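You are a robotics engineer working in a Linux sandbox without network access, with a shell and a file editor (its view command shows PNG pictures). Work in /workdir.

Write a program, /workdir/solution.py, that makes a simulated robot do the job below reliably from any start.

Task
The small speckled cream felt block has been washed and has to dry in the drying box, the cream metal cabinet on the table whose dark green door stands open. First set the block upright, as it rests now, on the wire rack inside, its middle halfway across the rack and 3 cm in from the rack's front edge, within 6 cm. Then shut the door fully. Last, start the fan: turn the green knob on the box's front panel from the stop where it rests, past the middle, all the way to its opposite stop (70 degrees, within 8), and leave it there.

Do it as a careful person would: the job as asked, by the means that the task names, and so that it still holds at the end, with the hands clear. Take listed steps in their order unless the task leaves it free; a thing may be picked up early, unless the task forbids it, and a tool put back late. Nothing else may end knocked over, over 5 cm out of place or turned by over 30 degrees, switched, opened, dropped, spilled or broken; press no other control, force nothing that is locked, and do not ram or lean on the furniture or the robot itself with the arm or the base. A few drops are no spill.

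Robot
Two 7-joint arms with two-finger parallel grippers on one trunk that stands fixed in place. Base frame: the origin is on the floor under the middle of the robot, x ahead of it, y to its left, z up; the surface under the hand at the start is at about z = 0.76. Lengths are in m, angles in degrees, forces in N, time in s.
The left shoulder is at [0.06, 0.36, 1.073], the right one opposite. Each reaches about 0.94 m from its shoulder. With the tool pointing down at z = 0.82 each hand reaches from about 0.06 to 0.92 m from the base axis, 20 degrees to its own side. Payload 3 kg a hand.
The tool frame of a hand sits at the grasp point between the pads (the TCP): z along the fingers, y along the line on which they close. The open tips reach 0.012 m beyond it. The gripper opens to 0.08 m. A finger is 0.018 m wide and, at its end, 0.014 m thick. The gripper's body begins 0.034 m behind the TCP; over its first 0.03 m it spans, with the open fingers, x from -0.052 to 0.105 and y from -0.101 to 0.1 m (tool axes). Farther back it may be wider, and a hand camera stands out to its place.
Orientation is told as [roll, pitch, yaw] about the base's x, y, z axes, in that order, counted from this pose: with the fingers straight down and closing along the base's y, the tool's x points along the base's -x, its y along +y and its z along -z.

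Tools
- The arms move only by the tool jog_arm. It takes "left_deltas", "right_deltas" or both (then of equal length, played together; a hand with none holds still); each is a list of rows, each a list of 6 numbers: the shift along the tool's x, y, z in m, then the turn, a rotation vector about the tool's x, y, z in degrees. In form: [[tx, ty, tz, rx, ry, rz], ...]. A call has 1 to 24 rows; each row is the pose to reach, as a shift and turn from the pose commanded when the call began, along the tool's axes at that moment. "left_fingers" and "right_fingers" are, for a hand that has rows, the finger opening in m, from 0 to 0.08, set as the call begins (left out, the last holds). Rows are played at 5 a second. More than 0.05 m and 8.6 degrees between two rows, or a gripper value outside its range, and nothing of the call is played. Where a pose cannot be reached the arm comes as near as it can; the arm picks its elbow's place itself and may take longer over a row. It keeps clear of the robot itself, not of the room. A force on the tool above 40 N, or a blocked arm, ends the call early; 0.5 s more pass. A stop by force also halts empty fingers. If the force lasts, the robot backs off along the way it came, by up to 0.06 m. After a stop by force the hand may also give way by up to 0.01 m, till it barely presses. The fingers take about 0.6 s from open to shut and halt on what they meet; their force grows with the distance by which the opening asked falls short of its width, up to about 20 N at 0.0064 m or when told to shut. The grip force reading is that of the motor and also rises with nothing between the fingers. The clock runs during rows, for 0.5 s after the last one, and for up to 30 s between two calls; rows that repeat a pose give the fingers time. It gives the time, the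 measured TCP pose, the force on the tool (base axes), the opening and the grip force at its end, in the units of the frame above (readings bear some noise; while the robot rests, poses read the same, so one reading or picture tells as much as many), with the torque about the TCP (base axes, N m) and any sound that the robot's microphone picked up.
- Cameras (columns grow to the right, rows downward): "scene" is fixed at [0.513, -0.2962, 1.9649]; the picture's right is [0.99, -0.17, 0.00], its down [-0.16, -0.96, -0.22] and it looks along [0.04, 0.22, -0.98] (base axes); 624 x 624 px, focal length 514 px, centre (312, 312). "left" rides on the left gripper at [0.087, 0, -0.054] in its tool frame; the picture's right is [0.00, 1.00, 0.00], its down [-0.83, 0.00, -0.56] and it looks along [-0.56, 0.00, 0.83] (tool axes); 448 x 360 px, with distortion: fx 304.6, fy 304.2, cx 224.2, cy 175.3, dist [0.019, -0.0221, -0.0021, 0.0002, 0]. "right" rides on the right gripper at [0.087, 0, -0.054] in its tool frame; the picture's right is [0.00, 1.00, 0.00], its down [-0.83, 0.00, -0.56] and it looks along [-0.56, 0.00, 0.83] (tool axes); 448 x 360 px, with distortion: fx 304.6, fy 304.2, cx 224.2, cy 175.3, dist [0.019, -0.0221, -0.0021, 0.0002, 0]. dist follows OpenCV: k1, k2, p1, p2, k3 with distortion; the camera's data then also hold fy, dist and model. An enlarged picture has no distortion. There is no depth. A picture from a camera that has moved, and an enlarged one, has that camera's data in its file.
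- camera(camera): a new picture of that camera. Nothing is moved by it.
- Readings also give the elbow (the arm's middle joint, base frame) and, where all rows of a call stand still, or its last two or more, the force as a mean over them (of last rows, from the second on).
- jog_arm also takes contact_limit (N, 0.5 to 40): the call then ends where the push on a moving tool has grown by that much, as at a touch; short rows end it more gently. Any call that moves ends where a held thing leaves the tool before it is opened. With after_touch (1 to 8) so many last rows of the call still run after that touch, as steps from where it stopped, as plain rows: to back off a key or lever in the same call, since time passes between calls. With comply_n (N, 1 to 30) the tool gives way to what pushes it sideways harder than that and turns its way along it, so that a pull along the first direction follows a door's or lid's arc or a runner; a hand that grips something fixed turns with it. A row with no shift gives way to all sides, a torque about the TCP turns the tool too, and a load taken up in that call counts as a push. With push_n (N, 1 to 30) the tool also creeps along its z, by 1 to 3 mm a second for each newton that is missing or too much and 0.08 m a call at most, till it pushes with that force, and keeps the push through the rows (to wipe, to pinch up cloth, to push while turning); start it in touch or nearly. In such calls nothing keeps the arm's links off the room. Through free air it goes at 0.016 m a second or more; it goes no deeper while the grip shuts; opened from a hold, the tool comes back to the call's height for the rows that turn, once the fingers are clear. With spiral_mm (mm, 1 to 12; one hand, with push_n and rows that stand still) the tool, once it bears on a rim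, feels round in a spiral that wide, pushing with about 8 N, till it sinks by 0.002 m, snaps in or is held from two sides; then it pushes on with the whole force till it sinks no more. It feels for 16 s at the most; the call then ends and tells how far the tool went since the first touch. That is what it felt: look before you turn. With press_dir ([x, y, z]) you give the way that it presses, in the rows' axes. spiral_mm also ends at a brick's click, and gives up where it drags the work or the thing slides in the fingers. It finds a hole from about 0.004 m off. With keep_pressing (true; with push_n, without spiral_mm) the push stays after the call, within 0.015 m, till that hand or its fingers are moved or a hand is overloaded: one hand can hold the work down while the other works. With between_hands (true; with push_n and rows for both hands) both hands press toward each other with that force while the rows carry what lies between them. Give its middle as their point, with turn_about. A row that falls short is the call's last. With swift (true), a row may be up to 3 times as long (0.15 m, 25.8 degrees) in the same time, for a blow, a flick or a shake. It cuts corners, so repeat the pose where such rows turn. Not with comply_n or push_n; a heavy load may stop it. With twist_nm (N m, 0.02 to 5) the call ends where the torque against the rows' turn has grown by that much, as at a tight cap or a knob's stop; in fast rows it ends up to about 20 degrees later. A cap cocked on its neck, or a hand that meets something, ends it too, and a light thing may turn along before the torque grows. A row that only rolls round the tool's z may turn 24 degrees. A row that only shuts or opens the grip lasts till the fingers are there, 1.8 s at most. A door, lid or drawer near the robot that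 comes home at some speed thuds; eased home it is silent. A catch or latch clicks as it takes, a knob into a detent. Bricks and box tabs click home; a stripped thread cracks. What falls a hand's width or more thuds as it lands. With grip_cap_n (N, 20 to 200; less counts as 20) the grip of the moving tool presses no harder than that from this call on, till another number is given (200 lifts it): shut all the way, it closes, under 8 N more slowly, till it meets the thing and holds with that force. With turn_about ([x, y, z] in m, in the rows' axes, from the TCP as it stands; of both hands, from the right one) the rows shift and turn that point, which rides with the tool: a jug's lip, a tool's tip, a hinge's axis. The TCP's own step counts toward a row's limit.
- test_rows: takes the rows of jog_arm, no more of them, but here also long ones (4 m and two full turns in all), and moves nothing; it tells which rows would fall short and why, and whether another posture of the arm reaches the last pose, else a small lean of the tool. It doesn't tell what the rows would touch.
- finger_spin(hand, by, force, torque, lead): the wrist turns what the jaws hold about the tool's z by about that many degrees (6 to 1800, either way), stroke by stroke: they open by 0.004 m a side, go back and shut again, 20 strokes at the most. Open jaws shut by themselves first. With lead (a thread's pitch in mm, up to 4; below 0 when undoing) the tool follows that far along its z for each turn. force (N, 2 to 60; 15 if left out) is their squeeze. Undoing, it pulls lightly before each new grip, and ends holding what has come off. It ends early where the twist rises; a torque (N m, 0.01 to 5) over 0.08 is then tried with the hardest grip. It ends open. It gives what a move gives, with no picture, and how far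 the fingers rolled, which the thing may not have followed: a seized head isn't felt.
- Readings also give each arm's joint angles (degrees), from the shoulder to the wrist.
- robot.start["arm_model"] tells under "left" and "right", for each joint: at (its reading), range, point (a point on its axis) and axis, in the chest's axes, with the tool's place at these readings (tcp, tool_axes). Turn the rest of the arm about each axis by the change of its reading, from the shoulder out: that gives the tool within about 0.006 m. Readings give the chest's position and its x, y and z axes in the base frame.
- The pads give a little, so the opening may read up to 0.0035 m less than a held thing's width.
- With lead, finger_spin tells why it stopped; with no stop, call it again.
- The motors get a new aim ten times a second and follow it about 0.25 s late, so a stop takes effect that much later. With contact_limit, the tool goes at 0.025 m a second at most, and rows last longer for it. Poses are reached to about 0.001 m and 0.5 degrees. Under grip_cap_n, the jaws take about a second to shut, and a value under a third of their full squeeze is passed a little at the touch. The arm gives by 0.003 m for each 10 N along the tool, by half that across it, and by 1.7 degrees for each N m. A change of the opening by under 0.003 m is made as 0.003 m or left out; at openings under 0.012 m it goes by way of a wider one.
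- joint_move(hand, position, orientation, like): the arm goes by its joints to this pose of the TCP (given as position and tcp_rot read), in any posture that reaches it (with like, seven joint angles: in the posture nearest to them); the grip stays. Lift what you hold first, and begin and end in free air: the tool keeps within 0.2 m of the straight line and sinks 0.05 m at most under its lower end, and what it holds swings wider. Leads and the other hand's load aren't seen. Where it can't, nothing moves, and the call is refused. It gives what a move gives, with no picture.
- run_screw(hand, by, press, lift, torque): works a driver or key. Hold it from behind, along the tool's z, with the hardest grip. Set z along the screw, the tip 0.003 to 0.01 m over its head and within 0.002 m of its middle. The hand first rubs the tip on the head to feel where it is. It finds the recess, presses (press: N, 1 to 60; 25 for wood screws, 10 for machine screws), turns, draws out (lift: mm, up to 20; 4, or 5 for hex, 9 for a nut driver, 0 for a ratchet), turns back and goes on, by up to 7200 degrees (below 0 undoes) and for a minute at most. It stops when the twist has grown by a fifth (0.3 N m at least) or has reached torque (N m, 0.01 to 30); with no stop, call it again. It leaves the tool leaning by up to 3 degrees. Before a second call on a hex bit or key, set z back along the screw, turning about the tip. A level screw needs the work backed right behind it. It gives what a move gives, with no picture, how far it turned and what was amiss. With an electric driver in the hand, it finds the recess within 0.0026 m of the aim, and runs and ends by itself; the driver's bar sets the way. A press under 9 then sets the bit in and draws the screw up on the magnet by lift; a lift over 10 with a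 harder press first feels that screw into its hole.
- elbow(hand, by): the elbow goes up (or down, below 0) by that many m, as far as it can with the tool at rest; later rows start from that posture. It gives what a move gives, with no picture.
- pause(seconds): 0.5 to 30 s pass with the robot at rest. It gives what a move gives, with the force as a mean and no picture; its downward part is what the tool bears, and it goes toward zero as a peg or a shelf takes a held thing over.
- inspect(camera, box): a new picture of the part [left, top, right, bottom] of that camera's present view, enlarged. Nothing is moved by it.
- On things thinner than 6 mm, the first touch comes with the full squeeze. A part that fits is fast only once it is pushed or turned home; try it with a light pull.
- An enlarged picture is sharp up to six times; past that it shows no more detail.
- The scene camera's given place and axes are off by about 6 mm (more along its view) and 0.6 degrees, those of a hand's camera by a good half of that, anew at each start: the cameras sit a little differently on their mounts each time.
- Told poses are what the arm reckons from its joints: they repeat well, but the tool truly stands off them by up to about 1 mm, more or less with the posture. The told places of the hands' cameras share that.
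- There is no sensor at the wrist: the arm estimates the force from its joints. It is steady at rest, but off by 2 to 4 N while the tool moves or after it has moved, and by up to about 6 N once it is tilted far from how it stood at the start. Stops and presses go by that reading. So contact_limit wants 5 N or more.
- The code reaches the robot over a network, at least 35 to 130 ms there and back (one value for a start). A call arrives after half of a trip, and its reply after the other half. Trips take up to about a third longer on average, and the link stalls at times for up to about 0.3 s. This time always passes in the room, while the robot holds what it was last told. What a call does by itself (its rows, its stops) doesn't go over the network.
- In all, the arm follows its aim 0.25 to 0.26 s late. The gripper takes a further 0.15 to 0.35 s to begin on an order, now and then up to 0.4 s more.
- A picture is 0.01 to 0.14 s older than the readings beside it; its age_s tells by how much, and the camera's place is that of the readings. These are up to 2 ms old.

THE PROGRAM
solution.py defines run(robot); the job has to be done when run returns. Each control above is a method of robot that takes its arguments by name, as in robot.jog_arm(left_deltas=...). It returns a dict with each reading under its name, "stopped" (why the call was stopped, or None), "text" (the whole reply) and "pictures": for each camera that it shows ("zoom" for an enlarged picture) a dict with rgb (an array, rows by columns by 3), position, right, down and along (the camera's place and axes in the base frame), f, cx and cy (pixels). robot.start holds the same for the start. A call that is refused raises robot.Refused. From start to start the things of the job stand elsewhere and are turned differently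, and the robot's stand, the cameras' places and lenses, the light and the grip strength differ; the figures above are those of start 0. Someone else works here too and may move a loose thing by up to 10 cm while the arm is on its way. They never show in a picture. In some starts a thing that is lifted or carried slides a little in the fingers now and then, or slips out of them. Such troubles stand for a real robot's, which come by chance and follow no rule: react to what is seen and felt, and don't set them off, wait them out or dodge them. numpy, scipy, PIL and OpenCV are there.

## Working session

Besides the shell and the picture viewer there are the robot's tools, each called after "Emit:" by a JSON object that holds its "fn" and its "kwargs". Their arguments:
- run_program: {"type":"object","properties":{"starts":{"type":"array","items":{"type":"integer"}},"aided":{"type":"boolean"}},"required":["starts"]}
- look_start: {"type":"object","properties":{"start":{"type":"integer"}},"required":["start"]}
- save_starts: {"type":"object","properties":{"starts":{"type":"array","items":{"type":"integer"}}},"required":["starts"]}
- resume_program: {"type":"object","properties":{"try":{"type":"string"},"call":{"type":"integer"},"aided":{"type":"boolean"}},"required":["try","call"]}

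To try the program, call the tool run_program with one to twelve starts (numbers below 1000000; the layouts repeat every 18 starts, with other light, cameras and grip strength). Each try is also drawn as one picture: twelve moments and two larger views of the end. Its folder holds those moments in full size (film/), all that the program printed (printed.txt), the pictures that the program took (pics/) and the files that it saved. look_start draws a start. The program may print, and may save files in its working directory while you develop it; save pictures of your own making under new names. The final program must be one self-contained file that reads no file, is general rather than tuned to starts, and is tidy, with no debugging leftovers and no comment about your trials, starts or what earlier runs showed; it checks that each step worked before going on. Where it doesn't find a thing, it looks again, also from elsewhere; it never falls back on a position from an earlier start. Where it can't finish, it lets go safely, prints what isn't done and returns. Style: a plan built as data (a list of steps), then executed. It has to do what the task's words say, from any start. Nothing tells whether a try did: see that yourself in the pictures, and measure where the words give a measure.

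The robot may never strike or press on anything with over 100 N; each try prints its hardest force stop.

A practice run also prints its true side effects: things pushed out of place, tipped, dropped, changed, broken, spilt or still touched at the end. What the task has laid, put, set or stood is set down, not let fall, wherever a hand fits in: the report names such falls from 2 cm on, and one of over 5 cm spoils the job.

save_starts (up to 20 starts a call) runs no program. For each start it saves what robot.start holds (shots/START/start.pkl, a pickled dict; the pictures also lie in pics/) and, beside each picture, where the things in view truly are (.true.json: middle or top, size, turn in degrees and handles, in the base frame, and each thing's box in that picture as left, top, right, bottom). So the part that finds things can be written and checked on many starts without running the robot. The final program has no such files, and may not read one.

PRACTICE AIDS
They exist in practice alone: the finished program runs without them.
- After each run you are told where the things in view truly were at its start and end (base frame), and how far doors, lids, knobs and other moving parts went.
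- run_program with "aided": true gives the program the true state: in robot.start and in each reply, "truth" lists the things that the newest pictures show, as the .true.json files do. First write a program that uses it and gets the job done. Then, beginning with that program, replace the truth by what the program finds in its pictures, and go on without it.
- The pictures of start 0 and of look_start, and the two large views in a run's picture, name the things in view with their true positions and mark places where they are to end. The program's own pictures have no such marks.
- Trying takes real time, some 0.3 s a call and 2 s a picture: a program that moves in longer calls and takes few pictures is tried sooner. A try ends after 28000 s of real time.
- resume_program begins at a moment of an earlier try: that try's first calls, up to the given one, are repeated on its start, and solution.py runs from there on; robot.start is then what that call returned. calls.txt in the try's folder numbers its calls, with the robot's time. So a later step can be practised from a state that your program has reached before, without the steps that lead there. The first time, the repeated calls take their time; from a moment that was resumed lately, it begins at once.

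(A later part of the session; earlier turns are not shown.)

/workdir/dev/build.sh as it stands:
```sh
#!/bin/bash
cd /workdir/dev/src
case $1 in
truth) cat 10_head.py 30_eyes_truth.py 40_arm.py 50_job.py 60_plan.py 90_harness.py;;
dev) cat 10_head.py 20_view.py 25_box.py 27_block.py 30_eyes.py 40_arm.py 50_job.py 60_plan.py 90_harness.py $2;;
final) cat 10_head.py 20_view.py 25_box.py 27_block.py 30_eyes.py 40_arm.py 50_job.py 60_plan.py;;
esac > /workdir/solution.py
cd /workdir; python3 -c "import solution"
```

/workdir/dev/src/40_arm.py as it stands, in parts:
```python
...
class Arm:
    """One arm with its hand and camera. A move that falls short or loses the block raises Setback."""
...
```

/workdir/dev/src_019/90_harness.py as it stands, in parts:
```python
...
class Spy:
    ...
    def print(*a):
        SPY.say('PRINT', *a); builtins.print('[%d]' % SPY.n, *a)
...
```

```bash
cd /workdir && cp dev/final_026.py solution.py && tail -42 runs/028_start45011/log.txt | cut -c1-300
```

```text
      EYES door_angle 87.5 truth 88.0
 59 swing:788<travel:814               joi t=85 r [ 0.574 -0.05   1.09 ] [ 43   9 -13 105   2  67 118] F[-0.5, -1.1, -0.1] op 0.0796 
 60 shut_door:1071                     jog t=87 r [ 0.575 -0.051  1.03 ] [ 43  11 -12 110   3  59 117] F[0.3, -1.1, -0.1] op 0.0000 
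 61 shut_door:1073                     jog t=90 r [ 0.574 -0.05   0.985] [ 46  14 -15 113   4  52 116] F[-0.1, -1.0, 0.3] op 0.0000 
 62 shut_door:1076                     jog t=95 r [ 0.757 -0.297  0.985] [ 15  22 -13 117 -23   6  33] F[0.2, -0.6, -0.8] op 0.0000 
 63 shut_door:1077                     jog t=96 r [ 0.769 -0.299  0.985] [ 11  24  -9 115 -22   4  28] F[0.0, -0.5, -1.8] op 0.0000 ['heard: click']
 64 shut_door:1078                     jog t=99 r [ 0.781 -0.3    0.985] [  6  25  -4 113 -20   3  24] F[-0.3, -0.6, 0.9] op 0.0000 ['stopped in row 11 (right hand): the force on the tool changed by as mu']
 65 shut_door:1081                     jog t=100 r [ 0.752 -0.3    0.985] [ 10  21  -8 119 -22   0  26] F[2.4, 0.0, -0.3] op 0.0000 
 66 shut_door:1082                     jog t=101 r [ 0.73  -0.298  1.04 ] [  8  12  -4 123 -20   5  23] F[0.8, -1.7, -1.8] op 0.0800 
 67 withdraw:803<travel:813            jog t=102 r [ 0.73 -0.3   1.09] [  5   8  -1 122 -14  11  17] F[1.2, -0.2, -0.5] op 0.0800 
 68 swing:788<travel:814               joi t=104 r [ 0.685 -0.28   1.11 ] [  5   9   3 102  -2  62   8] F[-0.5, -0.8, -1.1] op 0.0800 
 69 view_from:820<shut_door:1085       camera {'camera': 'right'}
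      EYES door_angle 0.0 truth -0.0
 70 swing:788<travel:814               joi t=107 r [ 0.544 -0.3    1.12 ] [  7 -22   1 140  -4  42  10] F[-0.8, 0.0, 0.2] op 0.0800 
 71 swing:788<face_knob:1108           joi t=111 r [ 0.678 -0.34   1.117] [  12    2   -5  138 -156   67   51] F[1.7, 0.7, -0.9] op 0.0800 
 72 swing:788<face_knob:1114           joi t=113 r [ 0.676 -0.355  1.048] [  45   11  -40  140 -163   71   47] F[2.1, 1.7, -0.6] op 0.0800 
 73 swing:788<face_knob:1114           joi t=115 r [ 0.674 -0.371  0.979] [  70   42  -65  138 -159   68   60] F[1.5, 1.6, -1.4] op 0.0800 
 74 swing:788<face_knob:1114           joi t=116 r [ 0.673 -0.386  0.909] [  71   63  -63  135 -156   66   62] F[2.0, 0.1, -0.1] op 0.0800 
 75 swing:788<face_knob:1114           joi t=117 r [ 0.671 -0.402  0.839] [  66   72  -58  132 -156   67   51] F[1.6, 1.4, -0.6] op 0.0800 
 76 face_knob:1115                     camera {'camera': 'right'}
      EYES measure_box True [0.797, -0.081, -0.198, 0.003] n[63] mount [-2.7, -3.4, -3.6, -0.0, -0.1, 0.0] ERR [0.6, 0.6, -0.2, 0.0]
 77 read_knob:1119<turn_knob:1138      jog t=119 r [ 0.73  -0.404  0.84 ] [  60   73  -58  120 -158   62   50] F[0.8, 1.1, -0.8] op 0.0800 
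 78 read_knob:1120<turn_knob:1138      camera {'camera': 'right'}
      EYES measure_box True [0.797, -0.081, -0.231, -0.021] n[56] mount [-2.5, -2.8, -3.6, 0.0, -0.1, 0.0] ERR [0.9, 0.6, -0.2, -0.0]
      EYES knob_angle -34.1 truth -35.0
 79 twist_knob:1126<turn_knob:1141     jog t=120 r [ 0.762 -0.403  0.84 ] [  61   83  -63  112 -156   56   31] F[1.7, 2.1, -1.3] op 0.0499 
 80 twist_knob:1127<turn_knob:1141     jog t=122 r [ 0.782 -0.403  0.84 ] [  58   84  -63  108 -156   54   30] F[1.9, 0.8, -0.7] op 0.0499 
 81 twist_knob:1130<turn_knob:1141     jog t=123 r [ 0.782 -0.404  0.841] [  58   84  -63  108 -156   54   30] F[1.3, -0.6, 0.3] op 0.0315 ['stops so far: 1, the hardest at 40 N', 'stopped in row 1 (right hand): the force on the tool passed its limit ']
 82 twist_knob:1132<turn_knob:1141     jog t=128 r [ 0.782 -0.405  0.84 ] [  48   67  -52  110 -164   60   66] F[1.5, -4.3, 0.7] op 0.0315 ['stops so far: 1, the hardest at 40 N']
 83 twist_knob:1134<turn_knob:1141     jog t=129 r [ 0.782 -0.405  0.84 ] [  48   67  -52  110 -164   60   66] F[2.2, 0.6, 0.4] op 0.0506 ['stops so far: 1, the hardest at 40 N']
 84 twist_knob:1126<turn_knob:1143     jog t=131 r [ 0.761 -0.402  0.84 ] [  58   78  -60  113 -158   58   38] F[1.6, 1.3, -0.9] op 0.0506 ['stops so far: 1, the hardest at 40 N']
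 85 twist_knob:1127<turn_knob:1143     jog t=132 r [ 0.781 -0.404  0.84 ] [  56   79  -60  109 -158   56   37] F[1.7, 0.5, -0.5] op 0.0506 ['stops so far: 1, the hardest at 40 N']
 86 twist_knob:1130<turn_knob:1143     jog t=134 r [ 0.781 -0.405  0.84 ] [  56   79  -60  109 -158   56   37] F[2.5, -1.4, 0.6] op 0.0315 ['stops so far: 1, the hardest at 40 N']
 87 twist_knob:1132<turn_knob:1143     jog t=138 r [ 0.781 -0.405  0.84 ] [  52   73  -56  109 -161   58   52] F[1.8, -0.8, -0.1] op 0.0315 ['stops so far: 1, the hardest at 40 N', 'stopped in row 18 (right hand): the torque grew by the amount asked; t']
 88 twist_knob:1134<turn_knob:1143     jog t=139 r [ 0.781 -0.405  0.84 ] [  52   73  -56  109 -161   58   52] F[1.6, 0.5, 0.0] op 0.0504 ['stops so far: 1, the hardest at 40 N']
 89 turn_knob:1144                     jog t=140 r [ 0.761 -0.404  0.841] [  54   71  -56  114 -161   60   52] F[1.3, 0.3, -1.4] op 0.0504 ['stops so far: 1, the hardest at 40 N']
 90 read_knob:1119<turn_knob:1145      jog t=141 r [ 0.732 -0.404  0.84 ] [  58   72  -57  120 -159   63   48] F[1.7, 3.0, 0.0] op 0.0800 ['stops so far: 1, the hardest at 40 N']
 91 read_knob:1120<turn_knob:1145      camera {'camera': 'right'}
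      EYES measure_box True [0.797, -0.081, -0.283, -0.008] n[57] mount [-2.2, -2.2, -3.5, 0.1, -0.2, 0.0] ERR [1.1, 0.5, -0.3, -0.0]
      EYES knob_angle 33.5 truth 34.3
 92 leave_knob:1148                    jog t=143 r [ 0.661 -0.403  0.841] [  66   69  -57  134 -157   69   49] F[2.1, 1.4, -1.8] op 0.0800 ['stops so far: 1, the hardest at 40 N']
      PRINT The block is on the rack, the door is shut and the knob is at its far stop.
```

```bash
cd /workdir && cat > solution.py <<'E'
import numpy as np
def show(tag, o):
    print(tag, 't', o['time_s'], o['right_position'], o['right_tcp_rot'], 'F', o['right_force'], 'T', o['right_wrist_torque'], 'op', o['right_opening'], 'ff', o['right_finger_force'], '|', o['stopped'], '|',
          [l for l in o['text'].split('\n') if l.startswith('stop')])
def run(robot):
    show('start', robot.start)
E
```

```text
(no output)
```

Emit:
{"fn": "resume_program", "kwargs": {"try": "027_start45011", "call": 82}}

```text
start 45011: the program ran to its end; ended at 127 s after 0 calls; force stops 0; side effects: dryer switch is still touched; picture: runs/029_start45011/film.png
truly, at the start (base frame, m): felt block middle [0.459, 0.252, 0.774], turned -161.0 degrees; drying box rack top [0.92, -0.22, 0.802], turned -90.0 degrees; drying box door middle [0.652, -0.092, 0.887], turned to 88.0 degrees (shut 0.0, open 110.0); drying box knob middle [0.794, -0.404, 0.84], turned to -35.0 degrees (shut -35.0, open 35.0); wooden plaque middle [0.595, 0.12, 0.768], turned -81.0 degrees; berry coaster middle [0.605, 0.305, 0.767], turned -10.0 degrees; sponge middle [0.75, 0.045, 0.776]; wax tin middle [0.75, 0.245, 0.77], turned -90.0 degrees; mixing cup middle [0.732, 0.358, 0.795], turned -90.0 degrees; blue flower coaster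 middle [0.57, 0.415, 0.767], turned -50.0 degrees
truly, at the end (base frame, m): felt block middle [0.86, -0.213, 0.816], turned -165.0 degrees; drying box rack top [0.92, -0.22, 0.802], turned -90.0 degrees; drying box door middle [0.801, -0.226, 0.887], turned to -0.0 degrees (shut 0.0, open 110.0); drying box knob middle [0.794, -0.404, 0.84], turned to 16.7 degrees (shut -35.0, open 35.0); drying box cord middle [0.772, -0.54, 0.791]; drying box plug middle [0.72, -0.598, 0.92], turned -180.0 degrees; drying box fan middle [1.061, -0.215, 0.895], turned to 3411.7 degrees (shut 0.0, open 360.0); cork facing middle [0.37, 0.45, 0.761], turned -90.0 degrees; plain coaster middle [0.595, 0.54, 0.767], turned -90.0 degrees; blue flower coaster middle [0.57, 0.415, 0.767], turned -50.0 degrees
truly, parts that move: drying box door turns from 0 (shut) to 110 (open) degrees: 88 at the start, -0 to 88 on the way, -0 at the end; drying box knob turns from -35 (shut) to 35 (open) degrees: -35 at the start, -35 to 16.7 on the way, 16.7 at the end; drying box fan turns from 0 (shut) to 360 (open) degrees: 0 at the start, 0 to 3411.7 on the way, 3411.7 at the end; press plate slides from 0 (shut) to 14 (open) mm: -0 at the start, -0 to -0 on the way, -0 at the end; press ram slides from 0 (shut) to 36 (open) mm: 0 at the start, 0 to 0 on the way, 0 at the end; press screw turns from 0 (shut) to 1620 (open) degrees: 0 at the start, 0 to 0 on the way, 0 at the end
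start t 127.0 [0.7811, -0.4047, 0.8397] [-89.3, 63.8, 90.5] F [-0.3, -4.0, -1.2] T [-0.15, -0.29, -0.27] op 0.0315 ff 24.9 | None | []
```

```bash
cd /workdir && cat > solution.py <<'E'
import numpy as np
def show(tag, o):
    print(tag, 't', o['time_s'], o['right_position'], 'F', o['right_force'], 'T', o['right_wrist_torque'], 'op', o['right_opening'], 'ff', o['right_finger_force'], '|', (o['stopped'] or '')[:60], '|',
          [l[:50] for l in o['text'].split('\n') if l.startswith('stops')])
def run(robot):
    show('start', robot.start)
    Z = [[0] * 6]
    for mode in ('plain', 'two', 'comply', 'cap'):
        for dy in (0, 0.001, -0.001, 0.002, -0.002, 0.003, -0.003):
            o = robot.jog_arm(right_deltas=[[0, dy, 0, 0, 0, 0]], right_fingers=0.05)
            p = np.array(o['right_position'])
            if mode == 'two':
                robot.jog_arm(right_deltas=Z, right_fingers=0.04)
            kw = dict(grip_cap_n=20) if mode == 'cap' else dict(comply_n=4) if mode == 'comply' else {}
            o = robot.jog_arm(right_deltas=Z * (8 if mode == 'comply' else 1), right_fingers=0.0, **kw)
            show('%s %.3f' % (mode, dy), o)
            o = robot.jog_arm(right_deltas=Z, right_fingers=0.05)
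            from scipy.spatial.transform import Rotation as R
            A = R.from_euler('xyz', o['right_tcp_rot'], degrees=True).as_matrix() @ np.diag([-1, 1, -1])
            d = (np.array(robot.start['right_position']) - o['right_position']) @ A
            robot.jog_arm(right_deltas=[[*d.tolist(), 0, 0, 0]])
E
```

```text
(no output)
```

Emit:
{"fn": "resume_program", "kwargs": {"try": "027_start45011", "call": 80}}

```text
start 45011: the program ran to its end; ended at 259 s after 119 calls; force stops 0; side effects: none; picture: runs/030_start45011/film.png
truly, at the start (base frame, m): felt block middle [0.459, 0.252, 0.774], turned -161.0 degrees; drying box rack top [0.92, -0.22, 0.802], turned -90.0 degrees; drying box door middle [0.652, -0.092, 0.887], turned to 88.0 degrees (shut 0.0, open 110.0); drying box knob middle [0.794, -0.404, 0.84], turned to -35.0 degrees (shut -35.0, open 35.0); wooden plaque middle [0.595, 0.12, 0.768], turned -81.0 degrees; berry coaster middle [0.605, 0.305, 0.767], turned -10.0 degrees; sponge middle [0.75, 0.045, 0.776]; wax tin middle [0.75, 0.245, 0.77], turned -90.0 degrees; mixing cup middle [0.732, 0.358, 0.795], turned -90.0 degrees; blue flower coaster middle [0.57, 0.415, 0.767], turned -50.0 degrees
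truly, at the end (base frame, m): felt block middle [0.86, -0.213, 0.816], turned -165.0 degrees; drying box rack top [0.92, -0.22, 0.802], turned -90.0 degrees; drying box door middle [0.801, -0.226, 0.887], turned to -0.0 degrees (shut 0.0, open 110.0); drying box knob middle [0.794, -0.404, 0.84], turned to -34.8 degrees (shut -35.0, open 35.0); drying box cord middle [0.772, -0.54, 0.791]; drying box plug middle [0.72, -0.598, 0.92], turned -180.0 degrees; drying box fan middle [1.061, -0.215, 0.895], turned to 0.0 degrees (shut 0.0, open 360.0); cork facing middle [0.37, 0.45, 0.761], turned -90.0 degrees; plain coaster middle [0.595, 0.54, 0.767], turned -90.0 degrees; blue flower coaster middle [0.57, 0.415, 0.767], turned -50.0 degrees
truly, parts that move: drying box door turns from 0 (shut) to 110 (open) degrees: 88 at the start, -0 to 88 on the way, -0 at the end; drying box knob turns from -35 (shut) to 35 (open) degrees: -35 at the start, -35 to -34.1 on the way, -34.8 at the end; drying box fan turns from 0 (shut) to 360 (open) degrees: 0 at the start, 0 to 0 on the way, 0 at the end; press plate slides from 0 (shut) to 14 (open) mm: -0 at the start, -0 to -0 on the way, -0 at the end; press ram slides from 0 (shut) to 36 (open) mm: 0 at the start, 0 to 0 on the way, 0 at the end; press screw turns from 0 (shut) to 1620 (open) degrees: 0 at the start, 0 to 0 on the way, 0 at the end
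03 t 149.7 [0.7814, -0.4047, 0.8398] F [3.1, -4.3, 2.6] T [-0.22, -0.31, -0.43] op 0.0315 ff 24.6 |  | []
two 0.000 t 155.0 [0.7805, -0.4045, 0.8402] F [3.2, -4.2, 2.4] T [-0.14, -0.49, -0.55] op 0.0315 ff 25.6 |  | []
two 0.001 t 160.4 [0.7801, -0.4044, 0.84] F [1.2, -2.7, 3.9] T [-0.12, -0.31, -0.31] op 0.0313 ff 25.1 |  | []
two -0.001 t 165.9 [0.7817, -0.4049, 0.8395] F [3.7, -7.8, 4.2] T [-0.21, -0.27, -0.56] op 0.0315 ff 25.6 |  | []
two 0.002 t 171.5 [0.7799, -0.4042, 0.8404] F [1.0, -5.4, 3.5] T [-0.14, -0.21, -0.32] op 0.0313 ff 25.2 |  | []
two -0.002 t 177.0 [0.7814, -0.4045, 0.8396] F [2.7, -8.5, 6.3] T [-0.28, -0.29, -0.73] op 0.0315 ff 25.1 |  | []
two 0.003 t 182.4 [0.7813, -0.4043, 0.8403] F [2.0, -4.4, 2.6] T [-0.03, -0.36, -0.56] op 0.0315 ff 25.1 |  | []
two -0.003 t 187.9 [0.7797, -0.4046, 0.8393] F [1.8, -8.9, 5.7] T [-0.09, -0.13, -0.4] op 0.0311 ff 25.7 |  | []
comply 0.000 t 193.4 [0.7814, -0.4041, 0.8405] F [1.5, -2.6, -0.8] T [-0.06, -0.2, -0.32] op 0.0315 ff 25.1 |  | []
comply 0.001 t 198.6 [0.7814, -0.4045, 0.8401] F [1.9, 0.7, -1.8] T [-0.17, -0.23, -0.27] op 0.0315 ff 24.9 |  | []
comply -0.001 t 204.1 [0.7806, -0.4045, 0.8394] F [1.4, -1.8, -0.6] T [-0.16, -0.28, -0.24] op 0.0315 ff 25.2 |  | []
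comply 0.002 t 209.3 [0.7808, -0.4048, 0.8391] F [1.9, 3.2, -0.3] T [-0.09, -0.09, -0.19] op 0.0315 ff 25.5 |  | []
comply -0.002 t 214.6 [0.7811, -0.4047, 0.8393] F [2.6, -0.6, -0.8] T [-0.19, -0.37, -0.62] op 0.0315 ff 25.1 |  | []
comply 0.003 t 219.9 [0.78, -0.4043, 0.8401] F [1.1, 4.8, -0.6] T [-0.2, -0.22, -0.46] op 0.0313 ff 25.2 |  | []
comply -0.003 t 225.1 [0.78, -0.4044, 0.8395] F [0.9, -1.5, 1.2] T [-0.17, -0.42, -0.39] op 0.0313 ff 25.6 |  | []
cap 0.000 t 229.8 [0.7814, -0.4046, 0.8397] F [4.2, -1.4, 0.0] T [-0.09, -0.19, -0.3] op 0.0315 ff 20.2 |  | []
cap 0.001 t 234.3 [0.7809, -0.4043, 0.8401] F [3.4, -4.1, 2.5] T [-0.04, -0.01, -0.24] op 0.0315 ff 20.6 |  | []
cap -0.001 t 239.0 [0.7803, -0.4044, 0.8398] F [1.0, -3.7, 1.8] T [-0.12, -0.27, -0.38] op 0.0313 ff 19.6 |  | []
cap 0.002 t 243.8 [0.7803, -0.4039, 0.8403] F [1.5, -0.4, 1.8] T [-0.14, -0.27, -0.36] op 0.0315 ff 19.8 |  | []
cap -0.002 t 247.6 [0.781, -0.4045, 0.8397] F [1.3, -1.0, 1.1] T [-0.06, -0.2, -0.62] op 0.0315 ff 19.7 |  | []
cap 0.003 t 252.3 [0.7807, -0.4043, 0.8403] F [1.7, 1.7, -1.1] T [-0.22, -0.47, -0.54] op 0.0315 ff 19.9 |  | []
cap -0.003 t 256.6 [0.7811, -0.4047, 0.8392] F [4.0, -3.5, 1.2] T [-0.18, -0.15, -0.46] op 0.0315 ff 19.7 |  | []
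```

```bash
cd /workdir && grep -n "KNOB\|PANEL" dev/src/10_head.py dev/src/25_box.py dev/src/30_eyes.py | head -30; cat > solution.py <<'E'
import numpy as np
from scipy.spatial.transform import Rotation as R
def show(tag, o):
    print(tag, o['right_position'], 'F', o['right_force'], 'op', o['right_opening'], '|', (o['stopped'] or '')[:70])
def run(robot):
    Z = [[0] * 6]
    o = robot.start
    def go(o, d):
        A = R.from_euler('xyz', o['right_tcp_rot'], degrees=True).as_matrix() @ np.diag([-1, 1, -1])
        d = (np.array(robot.start['right_position']) + d - o['right_position']) @ A
        return robot.jog_arm(right_deltas=[[*d.tolist(), 0, 0, 0]])
    for dx in (-0.004, -0.002, 0, 0.001, 0.002, 0.003, 0.004, 0.006):
        for dy in (0, 0.0015):
            o = go(o, np.array([dx, dy, 0]))
            o = robot.jog_arm(right_deltas=Z, right_fingers=0.0)
            show('%.4f %.4f' % (dx, dy), o)
            o = robot.jog_arm(right_deltas=Z, right_fingers=0.05)
E
```

```text
dev/src/10_head.py:25:KNOB_Y, KNOB_Z = -0.322, 0.08
dev/src/10_head.py:26:KNOB_FACE_X = -0.011
dev/src/10_head.py:27:KNOB_WIDTH, KNOB_DEPTH = 0.031, 0.007
dev/src/10_head.py:28:KNOB_STOP = 35                      # each stop lies this far from the middle
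dev/src/25_box.py:45:        body = mean_at("top", top @ turn) + mean_at(0.08, [(-0.005, KNOB_Y, 0)] @ turn) / 2
dev/src/25_box.py:72:        point = (KNOB_FACE_X, KNOB_Y, KNOB_Z) + KNOB_WIDTH / 2 * outward
dev/src/25_box.py:74:            point[0] += KNOB_DEPTH
dev/src/30_eyes.py:101:        face = np.stack([np.full_like(up, KNOB_FACE_X), KNOB_Y - right, KNOB_Z + up], axis=-1)
```

Emit:
{"fn": "resume_program", "kwargs": {"try": "027_start45011", "call": 80}}

```text
start 45011: the program ran to its end; ended at 185 s after 48 calls; force stops 0; side effects: none; picture: runs/031_start45011/film.png
truly, at the start (base frame, m): felt block middle [0.459, 0.252, 0.774], turned -161.0 degrees; drying box rack top [0.92, -0.22, 0.802], turned -90.0 degrees; drying box door middle [0.652, -0.092, 0.887], turned to 88.0 degrees (shut 0.0, open 110.0); drying box knob middle [0.794, -0.404, 0.84], turned to -35.0 degrees (shut -35.0, open 35.0); wooden plaque middle [0.595, 0.12, 0.768], turned -81.0 degrees; berry coaster middle [0.605, 0.305, 0.767], turned -10.0 degrees; sponge middle [0.75, 0.045, 0.776]; wax tin middle [0.75, 0.245, 0.77], turned -90.0 degrees; mixing cup middle [0.732, 0.358, 0.795], turned -90.0 degrees; blue flower coaster middle [0.57, 0.415, 0.767], turned -50.0 degrees
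truly, at the end (base frame, m): felt block middle [0.86, -0.213, 0.816], turned -165.0 degrees; drying box door middle [0.801, -0.226, 0.887], turned to -0.0 degrees (shut 0.0, open 110.0); drying box knob middle [0.794, -0.404, 0.84], turned to -34.4 degrees (shut -35.0, open 35.0); drying box cord middle [0.772, -0.54, 0.791]; drying box plug middle [0.72, -0.598, 0.92], turned -180.0 degrees; drying box fan middle [1.061, -0.215, 0.895], turned to 0.0 degrees (shut 0.0, open 360.0); old plaque middle [0.37, 0.615, 0.769], turned -90.0 degrees; cork facing middle [0.37, 0.45, 0.761], turned -90.0 degrees; plain coaster middle [0.595, 0.54, 0.767], turned -90.0 degrees; blue flower coaster middle [0.57, 0.415, 0.767], turned -50.0 degrees
truly, parts that move: drying box door turns from 0 (shut) to 110 (open) degrees: 88 at the start, -0 to 88 on the way, -0 at the end; drying box knob turns from -35 (shut) to 35 (open) degrees: -35 at the start, -35 to -33.9 on the way, -34.4 at the end; drying box fan turns from 0 (shut) to 360 (open) degrees: 0 at the start, 0 to 0 on the way, 0 at the end
-0.0040 0.0000 [0.7773, -0.4048, 0.8401] F [1.9, -1.7, 1.8] op 0.0292 | 
-0.0040 0.0015 [0.7765, -0.4044, 0.8406] F [1.1, -1.6, 1.8] op 0.0288 | 
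-0.0020 0.0000 [0.7785, -0.4046, 0.84] F [1.3, 0.1, -0.8] op 0.0301 | 
-0.0020 0.0015 [0.779, -0.4045, 0.8403] F [3.2, -3.6, 1.4] op 0.0306 | 
0.0000 0.0000 [0.7808, -0.4046, 0.84] F [2.2, -2.9, 2.1] op 0.0315 | 
0.0000 0.0015 [0.7808, -0.4043, 0.8404] F [3.9, -6.5, 3.7] op 0.0315 | 
0.0010 0.0000 [0.7816, -0.4046, 0.8401] F [3.4, -6.5, 3.2] op 0.0315 | 
0.0010 0.0015 [0.7825, -0.4042, 0.8408] F [5.2, -11.6, 6.6] op 0.0315 | 
0.0020 0.0000 [0.7823, -0.4043, 0.8403] F [4.5, -10.8, 6.8] op 0.0315 | 
0.0020 0.0015 [0.7832, -0.4042, 0.8404] F [3.4, -14.2, 8.1] op 0.0315 | 
0.0030 0.0000 [0.7834, -0.4044, 0.8395] F [3.6, -14.7, 10.3] op 0.0315 | 
0.0030 0.0015 [0.7837, -0.4043, 0.8404] F [4.0, -15.9, 9.6] op 0.0315 | 
0.0040 0.0000 [0.7852, -0.4047, 0.8395] F [2.6, -17.3, 10.6] op 0.0315 | 
0.0040 0.0015 [0.7848, -0.404, 0.8408] F [4.1, -21.6, 10.4] op 0.0315 | 
0.0060 0.0000 [0.7863, -0.4043, 0.8401] F [4.2, -20.6, 11.7] op 0.0315 | 
0.0060 0.0015 [0.7868, -0.4042, 0.84] F [4.4, -23.9, 14.9] op 0.0315 |
```

```bash
cd /workdir && cat > solution.py <<'E'
import numpy as np
from scipy.spatial.transform import Rotation as R
def show(tag, o):
    print(tag, o['right_position'], o['right_tcp_rot'], 'F', o['right_force'], 'T', o['right_wrist_torque'], 'op', o['right_opening'], '|', (o['stopped'] or '')[:70])
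def run(robot):
    Z = [[0] * 6]
    show('start', robot.start)
    robot.camera(camera='right')
    for k in range(4):
        show('open  %d' % k, robot.jog_arm(right_deltas=[[0, 0, 0.002 * (k > 0), 0, 0, 0]] * 3))
        show('shut  %d' % k, robot.jog_arm(right_deltas=Z, right_fingers=0.0))
        if k in (0, 3): robot.camera(camera='right')
        show('again %d' % k, robot.jog_arm(right_deltas=Z, right_fingers=0.05))
    robot.inspect(camera='scene', box=[440, 120, 560, 240])
E
```

```text
(no output)
```

Emit:
{"fn": "resume_program", "kwargs": {"try": "027_start45011", "call": 80}}

```text
start 45011: the program ran to its end; ended at 136 s after 16 calls; force stops 0; side effects: none; picture: runs/032_start45011/film.png
truly, at the start (base frame, m): felt block middle [0.459, 0.252, 0.774], turned -161.0 degrees; drying box rack top [0.92, -0.22, 0.802], turned -90.0 degrees; drying box door middle [0.652, -0.092, 0.887], turned to 88.0 degrees (shut 0.0, open 110.0); drying box knob middle [0.794, -0.404, 0.84], turned to -35.0 degrees (shut -35.0, open 35.0); wooden plaque middle [0.595, 0.12, 0.768], turned -81.0 degrees; berry coaster middle [0.605, 0.305, 0.767], turned -10.0 degrees; sponge middle [0.75, 0.045, 0.776]; wax tin middle [0.75, 0.245, 0.77], turned -90.0 degrees; mixing cup middle [0.732, 0.358, 0.795], turned -90.0 degrees; blue flower coaster middle [0.57, 0.415, 0.767], turned -50.0 degrees
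truly, at the end (base frame, m): felt block middle [0.86, -0.213, 0.816], turned -165.0 degrees; drying box door middle [0.801, -0.226, 0.887], turned to -0.0 degrees (shut 0.0, open 110.0); drying box knob middle [0.794, -0.404, 0.84], turned to -35.0 degrees (shut -35.0, open 35.0); drying box cord middle [0.772, -0.54, 0.791]; drying box plug middle [0.72, -0.598, 0.92], turned -180.0 degrees; drying box fan middle [1.061, -0.215, 0.895], turned to 0.0 degrees (shut 0.0, open 360.0); old plaque middle [0.37, 0.615, 0.769], turned -90.0 degrees; cork facing middle [0.37, 0.45, 0.761], turned -90.0 degrees; plain coaster middle [0.595, 0.54, 0.767], turned -90.0 degrees; blue flower coaster middle [0.57, 0.415, 0.767], turned -50.0 degrees
truly, parts that move: drying box door turns from 0 (shut) to 110 (open) degrees: 88 at the start, -0 to 88 on the way, -0 at the end; drying box knob turns from -35 (shut) to 35 (open) degrees: -35 at the start, -35 to -35 on the way, -35 at the end; drying box fan turns from 0 (shut) to 360 (open) degrees: 0 at the start, 0 to 0 on the way, 0 at the end
start [0.7808, -0.404, 0.8397] [88.6, 64.5, -91.7] F [0.9, 1.4, 0.1] T [-0.13, -0.07, -0.27] op 0.0499 | 
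open  0 [0.7812, -0.4039, 0.8397] [88.6, 64.5, -91.7] F [1.0, 1.4, 0.1] T [-0.21, -0.14, -0.25] op 0.0499 | 
shut  0 [0.7812, -0.4045, 0.84] [88.6, 64.5, -91.7] F [1.4, -0.9, 0.3] T [-0.18, -0.24, -0.17] op 0.0315 | 
again 0 [0.7816, -0.4034, 0.8401] [88.8, 64.5, -91.4] F [1.1, 0.6, -0.8] T [-0.14, -0.33, -0.31] op 0.0506 | 
open  1 [0.7834, -0.4041, 0.8398] [88.8, 64.5, -91.4] F [1.2, -0.1, -1.6] T [-0.25, -0.29, -0.21] op 0.0506 | 
shut  1 [0.7834, -0.4045, 0.8401] [88.7, 64.5, -91.4] F [1.6, -1.0, 0.3] T [-0.12, -0.16, -0.02] op 0.0315 | 
again 1 [0.7834, -0.4038, 0.8398] [88.7, 64.5, -91.4] F [1.2, 0.3, -0.5] T [-0.14, -0.35, -0.21] op 0.0506 | 
open  2 [0.7856, -0.4033, 0.8399] [88.7, 64.5, -91.4] F [1.6, 0.8, -0.2] T [-0.23, -0.3, -0.32] op 0.0506 | 
shut  2 [0.7856, -0.4045, 0.8405] [88.9, 64.5, -91.4] F [1.1, -0.7, 2.1] T [-0.24, -0.15, -0.47] op 0.0315 | 
again 2 [0.786, -0.4034, 0.8394] [88.9, 64.5, -91.4] F [2.1, 1.0, -0.4] T [-0.14, -0.2, -0.35] op 0.0506 | 
open  3 [0.7877, -0.4035, 0.8393] [88.9, 64.5, -91.4] F [1.3, 0.6, 0.3] T [-0.15, -0.17, -0.24] op 0.0506 | 
shut  3 [0.7877, -0.4048, 0.8401] [89.2, 64.5, -91.1] F [0.4, -1.2, 0.1] T [-0.12, -0.28, -0.35] op 0.0315 | 
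again 3 [0.7879, -0.4036, 0.8401] [89.2, 64.5, -91.1] F [0.9, 1.1, -1.1] T [-0.08, -0.28, -0.43] op 0.0506 |
```

```bash
cd /workdir && cat > solution.py <<'E'
import numpy as np
def run(robot):
    Z = [[0] * 6]
    rng = np.random.default_rng(1)
    for cap in (None, 20):
        at = np.zeros(3); stops = 0; ts = []
        for k in range(70):
            to = rng.uniform(-1, 1, 3) * (0.001, 0.002, 0.002)
            o = robot.jog_arm(right_deltas=[[*(to - at).tolist(), 0, 0, 0]], right_fingers=0.05); at = to
            t = o['time_s']
            o = robot.jog_arm(right_deltas=Z, right_fingers=0.0, **({'grip_cap_n': cap} if cap else {}))
            ts.append(o['time_s'] - t)
            if o['stopped']:
                stops += 1; print(cap, k, to.round(4), o['right_force'], o['right_opening'], o['stopped'][:200])
            robot.jog_arm(right_deltas=Z, right_fingers=0.05)
        robot.jog_arm(right_deltas=[[*(-at).tolist(), 0, 0, 0]])
        print('cap', cap, 'stops', stops, 'time', np.mean(ts).round(2))
E
```

```text
(no output)
```

Emit:
{"fn": "resume_program", "kwargs": {"try": "027_start45011", "call": 80}}

```text
start 45011: the program ran to its end; ended at 621 s after 422 calls; force stops 0; side effects: none; picture: runs/033_start45011/film.png
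truly, at the start (base frame, m): felt block middle [0.459, 0.252, 0.774], turned -161.0 degrees; drying box rack top [0.92, -0.22, 0.802], turned -90.0 degrees; drying box door middle [0.652, -0.092, 0.887], turned to 88.0 degrees (shut 0.0, open 110.0); drying box knob middle [0.794, -0.404, 0.84], turned to -35.0 degrees (shut -35.0, open 35.0); wooden plaque middle [0.595, 0.12, 0.768], turned -81.0 degrees; berry coaster middle [0.605, 0.305, 0.767], turned -10.0 degrees; sponge middle [0.75, 0.045, 0.776]; wax tin middle [0.75, 0.245, 0.77], turned -90.0 degrees; mixing cup middle [0.732, 0.358, 0.795], turned -90.0 degrees; blue flower coaster middle [0.57, 0.415, 0.767], turned -50.0 degrees
truly, at the end (base frame, m): felt block middle [0.86, -0.213, 0.816], turned -165.0 degrees; drying box door middle [0.801, -0.226, 0.887], turned to -0.0 degrees (shut 0.0, open 110.0); drying box knob middle [0.794, -0.404, 0.84], turned to -35.0 degrees (shut -35.0, open 35.0); drying box cord middle [0.772, -0.54, 0.791]; drying box plug middle [0.72, -0.598, 0.92], turned -180.0 degrees; drying box fan middle [1.061, -0.215, 0.895], turned to 0.0 degrees (shut 0.0, open 360.0); old plaque middle [0.37, 0.615, 0.769], turned -90.0 degrees; cork facing middle [0.37, 0.45, 0.761], turned -90.0 degrees; plain coaster middle [0.595, 0.54, 0.767], turned -90.0 degrees; blue flower coaster middle [0.57, 0.415, 0.767], turned -50.0 degrees
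truly, parts that move: drying box door turns from 0 (shut) to 110 (open) degrees: 88 at the start, -0 to 88 on the way, -0 at the end; drying box knob turns from -35 (shut) to 35 (open) degrees: -35 at the start, -35 to -34.4 on the way, -35 at the end; drying box fan turns from 0 (shut) to 360 (open) degrees: 0 at the start, 0 to 0 on the way, 0 at the end
cap None stops 0 time 1.55
cap 20 stops 0 time 1.52
```

```bash
cd /workdir && cat > solution.py <<'E'
import numpy as np
def run(robot):
    Z = [[0] * 6]
    print([l for l in robot.start['text'].split('\n') if not l.startswith(('left', 'chest'))])
    o = robot.jog_arm(right_deltas=Z, right_fingers=0.0)
    print([l for l in o['text'].split('\n') if not l.startswith(('left', 'chest'))])
E
```

```text
(no output)
```

Emit:
{"fn": "resume_program", "kwargs": {"try": "028_start45011", "call": 80, "aided": true}}

```text
start 45011: the program ran to its end; ended at 123 s after 1 calls; force stops 0; side effects: dryer switch is still touched; picture: runs/034_start45011/film.png
truly, at the start (base frame, m): felt block middle [0.459, 0.252, 0.774], turned -161.0 degrees; drying box rack top [0.92, -0.22, 0.802], turned -90.0 degrees; drying box door middle [0.652, -0.092, 0.887], turned to 88.0 degrees (shut 0.0, open 110.0); drying box knob middle [0.794, -0.404, 0.84], turned to -35.0 degrees (shut -35.0, open 35.0); wooden plaque middle [0.595, 0.12, 0.768], turned -81.0 degrees; berry coaster middle [0.605, 0.305, 0.767], turned -10.0 degrees; sponge middle [0.75, 0.045, 0.776]; wax tin middle [0.75, 0.245, 0.77], turned -90.0 degrees; mixing cup middle [0.732, 0.358, 0.795], turned -90.0 degrees; blue flower coaster middle [0.57, 0.415, 0.767], turned -50.0 degrees
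truly, at the end (base frame, m): felt block middle [0.86, -0.212, 0.816], turned -166.0 degrees; drying box rack top [0.92, -0.22, 0.802], turned -90.0 degrees; drying box door middle [0.801, -0.226, 0.887], turned to -0.0 degrees (shut 0.0, open 110.0); drying box knob middle [0.794, -0.404, 0.84], turned to -34.9 degrees (shut -35.0, open 35.0); drying box cord middle [0.772, -0.54, 0.791]; drying box plug middle [0.72, -0.598, 0.92], turned -180.0 degrees; drying box fan middle [1.061, -0.215, 0.895], turned to 0.0 degrees (shut 0.0, open 360.0); cork facing middle [0.37, 0.45, 0.761], turned -90.0 degrees; plain coaster middle [0.595, 0.54, 0.767], turned -90.0 degrees; blue flower coaster middle [0.57, 0.415, 0.767], turned -50.0 degrees
truly, parts that move: drying box door turns from 0 (shut) to 110 (open) degrees: 88 at the start, -0 to 88 on the way, -0 at the end; drying box knob turns from -35 (shut) to 35 (open) degrees: -35 at the start, -35 to -34.9 on the way, -34.9 at the end; drying box fan turns from 0 (shut) to 360 (open) degrees: 0 at the start, 0 to 0 on the way, 0 at the end; press plate slides from 0 (shut) to 14 (open) mm: -0 at the start, -0 to -0 on the way, -0 at the end; press ram slides from 0 (shut) to 36 (open) mm: 0 at the start, 0 to 0 on the way, 0 at the end; press screw turns from 0 (shut) to 1620 (open) degrees: 0 at the start, 0 to 0 on the way, 0 at the end
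['time_s: 121.7', 'right_position: [0.7814, -0.4034, 0.8399]', 'right_tcp_rot: [89.0, 64.1, -91.1]', 'right_force: [2.0, 0.5, -1.1]', 'right_wrist_torque: [-0.26, -0.23, -0.32]', 'right_opening: 0.0499', 'right_finger_force: 0.1', 'right_joint angles: [58.2, 83.5, -63.1, 108.2, -156.2, 54.0, 29.7]', 'right_elbow: [0.29, -0.1279, 1.072]', "right joints allow a turn about the tool's z of: [100.0, -250.0]"]
['time_s: 123.4', 'right_position: [0.7812, -0.4043, 0.8405]', 'right_tcp_rot: [89.3, 64.5, -90.9]', 'right_force: [2.5, -2.2, 0.6]', 'right_mean force: [2.5, -1.18, 0.15]', 'right_wrist_torque: [-0.18, -0.21, -0.16]', 'right_opening: 0.0315', 'right_finger_force: 25.0', 'right_joint angles: [58.1, 83.4, -63.1, 108.2, -156.2, 54.1, 29.9]', 'right_elbow: [0.291, -0.1289, 1.0719]', "right joints allow a turn about the tool's z of: [100.0, -250.0]"]
```

Emit:
{"fn": "resume_program", "kwargs": {"try": "027_start45011", "call": 81}}

```text
start 45011: the program ran to its end; ended at 123 s after 1 calls; force stops 0; side effects: dryer switch is still touched; picture: runs/035_start45011/film.png
truly, at the start (base frame, m): felt block middle [0.459, 0.252, 0.774], turned -161.0 degrees; drying box rack top [0.92, -0.22, 0.802], turned -90.0 degrees; drying box door middle [0.652, -0.092, 0.887], turned to 88.0 degrees (shut 0.0, open 110.0); drying box knob middle [0.794, -0.404, 0.84], turned to -35.0 degrees (shut -35.0, open 35.0); wooden plaque middle [0.595, 0.12, 0.768], turned -81.0 degrees; berry coaster middle [0.605, 0.305, 0.767], turned -10.0 degrees; sponge middle [0.75, 0.045, 0.776]; wax tin middle [0.75, 0.245, 0.77], turned -90.0 degrees; mixing cup middle [0.732, 0.358, 0.795], turned -90.0 degrees; blue flower coaster middle [0.57, 0.415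, 0.767], turned -50.0 degrees
truly, at the end (base frame, m): felt block middle [0.86, -0.213, 0.816], turned -165.0 degrees; drying box door middle [0.801, -0.226, 0.887], turned to -0.0 degrees (shut 0.0, open 110.0); drying box knob middle [0.794, -0.404, 0.84], turned to -35.0 degrees (shut -35.0, open 35.0); drying box cord middle [0.772, -0.54, 0.791]; drying box plug middle [0.72, -0.598, 0.92], turned -180.0 degrees; drying box fan middle [1.061, -0.215, 0.895], turned to 0.0 degrees (shut 0.0, open 360.0); old plaque middle [0.37, 0.615, 0.769], turned -90.0 degrees; cork facing middle [0.37, 0.45, 0.761], turned -90.0 degrees; plain coaster middle [0.595, 0.54, 0.767], turned -90.0 degrees; blue flower coaster middle [0.57, 0.415, 0.767], turned -50.0 degrees
truly, parts that move: drying box door turns from 0 (shut) to 110 (open) degrees: 88 at the start, -0 to 88 on the way, -0 at the end; drying box knob turns from -35 (shut) to 35 (open) degrees: -35 at the start, -35 to -35 on the way, -35 at the end; drying box fan turns from 0 (shut) to 360 (open) degrees: 0 at the start, 0 to 0 on the way, 0 at the end
['time_s: 122.2', 'right_position: [0.7813, -0.4046, 0.8402]', 'right_tcp_rot: [88.5, 64.5, -91.7]', 'right_force: [1.5, -0.9, 1.1]', 'right_mean force: [1.22, 0.44, 0.54]', 'right_wrist_torque: [-0.16, -0.15, -0.31]', 'right_opening: 0.0315', 'right_finger_force: 25.0', 'right_joint angles: [58.3, 84.0, -63.4, 108.1, -156.2, 53.5, 30.5]', 'right_elbow: [0.2899, -0.128, 1.0701]', "right joints allow a turn about the tool's z of: [100.0, -250.0]"]
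['time_s: 123.0', 'right_position: [0.7813, -0.4046, 0.8402]', 'right_tcp_rot: [88.5, 64.5, -91.7]', 'right_force: [1.4, -1.2, 1.4]', 'right_mean force: [1.5, -1.21, 1.29]', 'right_wrist_torque: [-0.16, -0.19, -0.35]', 'right_opening: 0.0315', 'right_finger_force: 24.6', 'right_joint angles: [58.3, 84.0, -63.4, 108.1, -156.2, 53.5, 30.5]', 'right_elbow: [0.2899, -0.128, 1.0701]', "right joints allow a turn about the tool's z of: [100.0, -250.0]"]
```

```bash
cd /workdir && cat > dev/x_knob.py <<'E'

_sf0 = Arm.set_fingers
def set_fingers(self, opening):
    r = _sf0(self, opening)
    if self.readings["stopped"]:
        import builtins
        builtins.print([l for l in self.readings['text'].split('\n') if not l.startswith(('left', 'chest'))])
    return r
Arm.set_fingers = set_fingers
E
dev/build.sh dev ../x_knob.py
```

```text
(no output)
```

Emit:
{"fn": "run_program", "kwargs": {"starts": [45011,45029,45047], "aided": true}}

```text
start 45011: the program ran to its end; ended at 147 s after 93 calls; force stops 0; side effects: none; picture: runs/036_start45011/film.png
truly, at the start (base frame, m): felt block middle [0.459, 0.252, 0.774], turned -161.0 degrees; drying box rack top [0.92, -0.22, 0.802], turned -90.0 degrees; drying box door middle [0.652, -0.092, 0.887], turned to 88.0 degrees (shut 0.0, open 110.0); drying box knob middle [0.794, -0.404, 0.84], turned to -35.0 degrees (shut -35.0, open 35.0); wooden plaque middle [0.595, 0.12, 0.768], turned -81.0 degrees; berry coaster middle [0.605, 0.305, 0.767], turned -10.0 degrees; sponge middle [0.75, 0.045, 0.776]; wax tin middle [0.75, 0.245, 0.77], turned -90.0 degrees; mixing cup middle [0.732, 0.358, 0.795], turned -90.0 degrees; blue flower coaster middle [0.57, 0.415, 0.767], turned -50.0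 degrees
truly, at the end (base frame, m): felt block middle [0.858, -0.212, 0.816], turned -165.0 degrees; drying box rack top [0.92, -0.22, 0.802], turned -90.0 degrees; drying box door middle [0.801, -0.226, 0.887], turned to -0.0 degrees (shut 0.0, open 110.0); drying box knob middle [0.794, -0.404, 0.84], turned to 34.5 degrees (shut -35.0, open 35.0); drying box cord middle [0.772, -0.54, 0.791]; drying box plug middle [0.72, -0.598, 0.92], turned -180.0 degrees; cork facing middle [0.37, 0.45, 0.761], turned -90.0 degrees; plain coaster middle [0.595, 0.54, 0.767], turned -90.0 degrees; blue flower coaster middle [0.57, 0.415, 0.767], turned -50.0 degrees; drying box fan middle [1.061, -0.215, 0.895], turned to 89174.3 degrees (shut 0.0, open 360.0)
truly, parts that move: drying box door turns from 0 (shut) to 110 (open) degrees: 88 at the start, -0 to 88 on the way, -0 at the end; drying box knob turns from -35 (shut) to 35 (open) degrees: -35 at the start, -35 to 34.5 on the way, 34.5 at the end; drying box fan turns from 0 (shut) to 360 (open) degrees: 0 at the start, 0 to 89174.3 on the way, 89174.3 at the end; press plate slides from 0 (shut) to 14 (open) mm: -0 at the start, -0 to -0 on the way, -0 at the end; press ram slides from 0 (shut) to 36 (open) mm: 0 at the start, 0 to 0 on the way, 0 at the end; press screw turns from 0 (shut) to 1620 (open) degrees: 0 at the start, 0 to 0 on the way, 0 at the end
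[93] The block is on the rack, the door is shut and the knob is at its far stop.
calls 93 sim time 147.1 cpu 8

start 45029: the program ran to its end; ended at 146 s after 93 calls; force stops 0; side effects: none; picture: runs/036_start45029/film.png
truly, at the start (base frame, m): felt block middle [0.459, 0.252, 0.774], turned -161.0 degrees; drying box rack top [0.92, -0.22, 0.802], turned -90.0 degrees; drying box door middle [0.652, -0.092, 0.887], turned to 88.0 degrees (shut 0.0, open 110.0); drying box knob middle [0.794, -0.404, 0.84], turned to -35.0 degrees (shut -35.0, open 35.0); wooden plaque middle [0.595, 0.12, 0.768], turned -81.0 degrees; sponge middle [0.75, 0.045, 0.776]; wax tin middle [0.75, 0.245, 0.77], turned -90.0 degrees; berry coaster middle [0.605, 0.305, 0.767], turned -10.0 degrees; mixing cup middle [0.732, 0.358, 0.795], turned -90.0 degrees; press screw middle [1.02, 0.169, 0.963], turned to 0.0 degrees (shut 0.0, open 1620.0); bead bowl middle [0.85, 0.34, 0.783], turned -90.0 degrees; blue flower coaster middle [0.57, 0.415, 0.767], turned -50.0 degrees; drying box plug middle [0.72, -0.598, 0.92], turned 180.0 degrees; press ram middle [1.02, 0.15, 0.861], slid to 0.0 (shut 0.0, open 0.036); paint cup middle [0.72, 0.45, 0.79], turned -90.0 degrees; press plate middle [1.02, 0.15, 0.829], slid to -0.0 (shut 0.0, open 0.014)
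truly, at the end (base frame, m): felt block middle [0.859, -0.211, 0.816], turned -165.0 degrees; drying box rack top [0.92, -0.22, 0.802], turned -90.0 degrees; drying box door middle [0.801, -0.226, 0.887], turned to -0.0 degrees (shut 0.0, open 110.0); drying box knob middle [0.794, -0.404, 0.84], turned to 34.8 degrees (shut -35.0, open 35.0); drying box cord middle [0.771, -0.54, 0.791]; drying box plug middle [0.72, -0.598, 0.92], turned 180.0 degrees; cork facing middle [0.37, 0.45, 0.761], turned -90.0 degrees; plain coaster middle [0.595, 0.54, 0.767], turned -90.0 degrees; blue flower coaster middle [0.57, 0.415, 0.767], turned -50.0 degrees; drying box fan middle [1.061, -0.215, 0.895], turned to 83294.7 degrees (shut 0.0, open 360.0)
truly, parts that move: drying box door turns from 0 (shut) to 110 (open) degrees: 88 at the start, -0 to 88 on the way, -0 at the end; drying box knob turns from -35 (shut) to 35 (open) degrees: -35 at the start, -35 to 34.8 on the way, 34.8 at the end; press screw turns from 0 (shut) to 1620 (open) degrees: 0 at the start, 0 to 0 on the way, 0 at the end; press ram slides from 0 (shut) to 36 (open) mm: 0 at the start, 0 to 0 on the way, 0 at the end; press plate slides from 0 (shut) to 14 (open) mm: -0 at the start, -0 to -0 on the way, -0 at the end; drying box fan turns from 0 (shut) to 360 (open) degrees: 0 at the start, 0 to 83294.7 on the way, 83294.7 at the end
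[93] The block is on the rack, the door is shut and the knob is at its far stop.
calls 93 sim time 145.7 cpu 8

start 45047: the program ran to its end; ended at 146 s after 92 calls; force stops 0; side effects: none; picture: runs/036_start45047/film.png
truly, at the start (base frame, m): felt block middle [0.459, 0.252, 0.774], turned -161.0 degrees; drying box rack top [0.92, -0.22, 0.802], turned -90.0 degrees; drying box door middle [0.652, -0.092, 0.887], turned to 88.0 degrees (shut 0.0, open 110.0); drying box knob middle [0.794, -0.404, 0.84], turned to -35.0 degrees (shut -35.0, open 35.0); drying box plug middle [0.72, -0.598, 0.92], turned -180.0 degrees; wooden plaque middle [0.595, 0.12, 0.768], turned -81.0 degrees; drying box cord middle [0.772, -0.54, 0.791]
truly, at the end (base frame, m): felt block middle [0.86, -0.212, 0.816], turned -165.0 degrees; drying box rack top [0.92, -0.22, 0.802], turned -90.0 degrees; drying box door middle [0.801, -0.226, 0.887], turned to -0.0 degrees (shut 0.0, open 110.0); drying box knob middle [0.794, -0.404, 0.84], turned to 34.3 degrees (shut -35.0, open 35.0); drying box cord middle [0.772, -0.54, 0.791]; drying box plug middle [0.72, -0.598, 0.92], turned -180.0 degrees; cork facing middle [0.37, 0.45, 0.761], turned -90.0 degrees; plain coaster middle [0.595, 0.54, 0.767], turned -90.0 degrees; blue flower coaster middle [0.57, 0.415, 0.767], turned -50.0 degrees; drying box fan middle [1.061, -0.215, 0.895], turned to 84373.5 degrees (shut 0.0, open 360.0)
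truly, parts that move: drying box door turns from 0 (shut) to 110 (open) degrees: 88 at the start, -0 to 88 on the way, -0 at the end; drying box knob turns from -35 (shut) to 35 (open) degrees: -35 at the start, -35 to 34.3 on the way, 34.3 at the end; press plate slides from 0 (shut) to 14 (open) mm: -0 at the start, -0 to -0 on the way, -0 at the end; press ram slides from 0 (shut) to 36 (open) mm: 0 at the start, 0 to 0 on the way, 0 at the end; press screw turns from 0 (shut) to 1620 (open) degrees: 0 at the start, 0 to 0 on the way, 0 at the end; drying box fan turns from 0 (shut) to 360 (open) degrees: 0 at the start, 0 to 84373.5 on the way, 84373.5 at the end
[92] The block is on the rack, the door is shut and the knob is at its far stop.
calls 92 sim time 145.6 cpu 7
```

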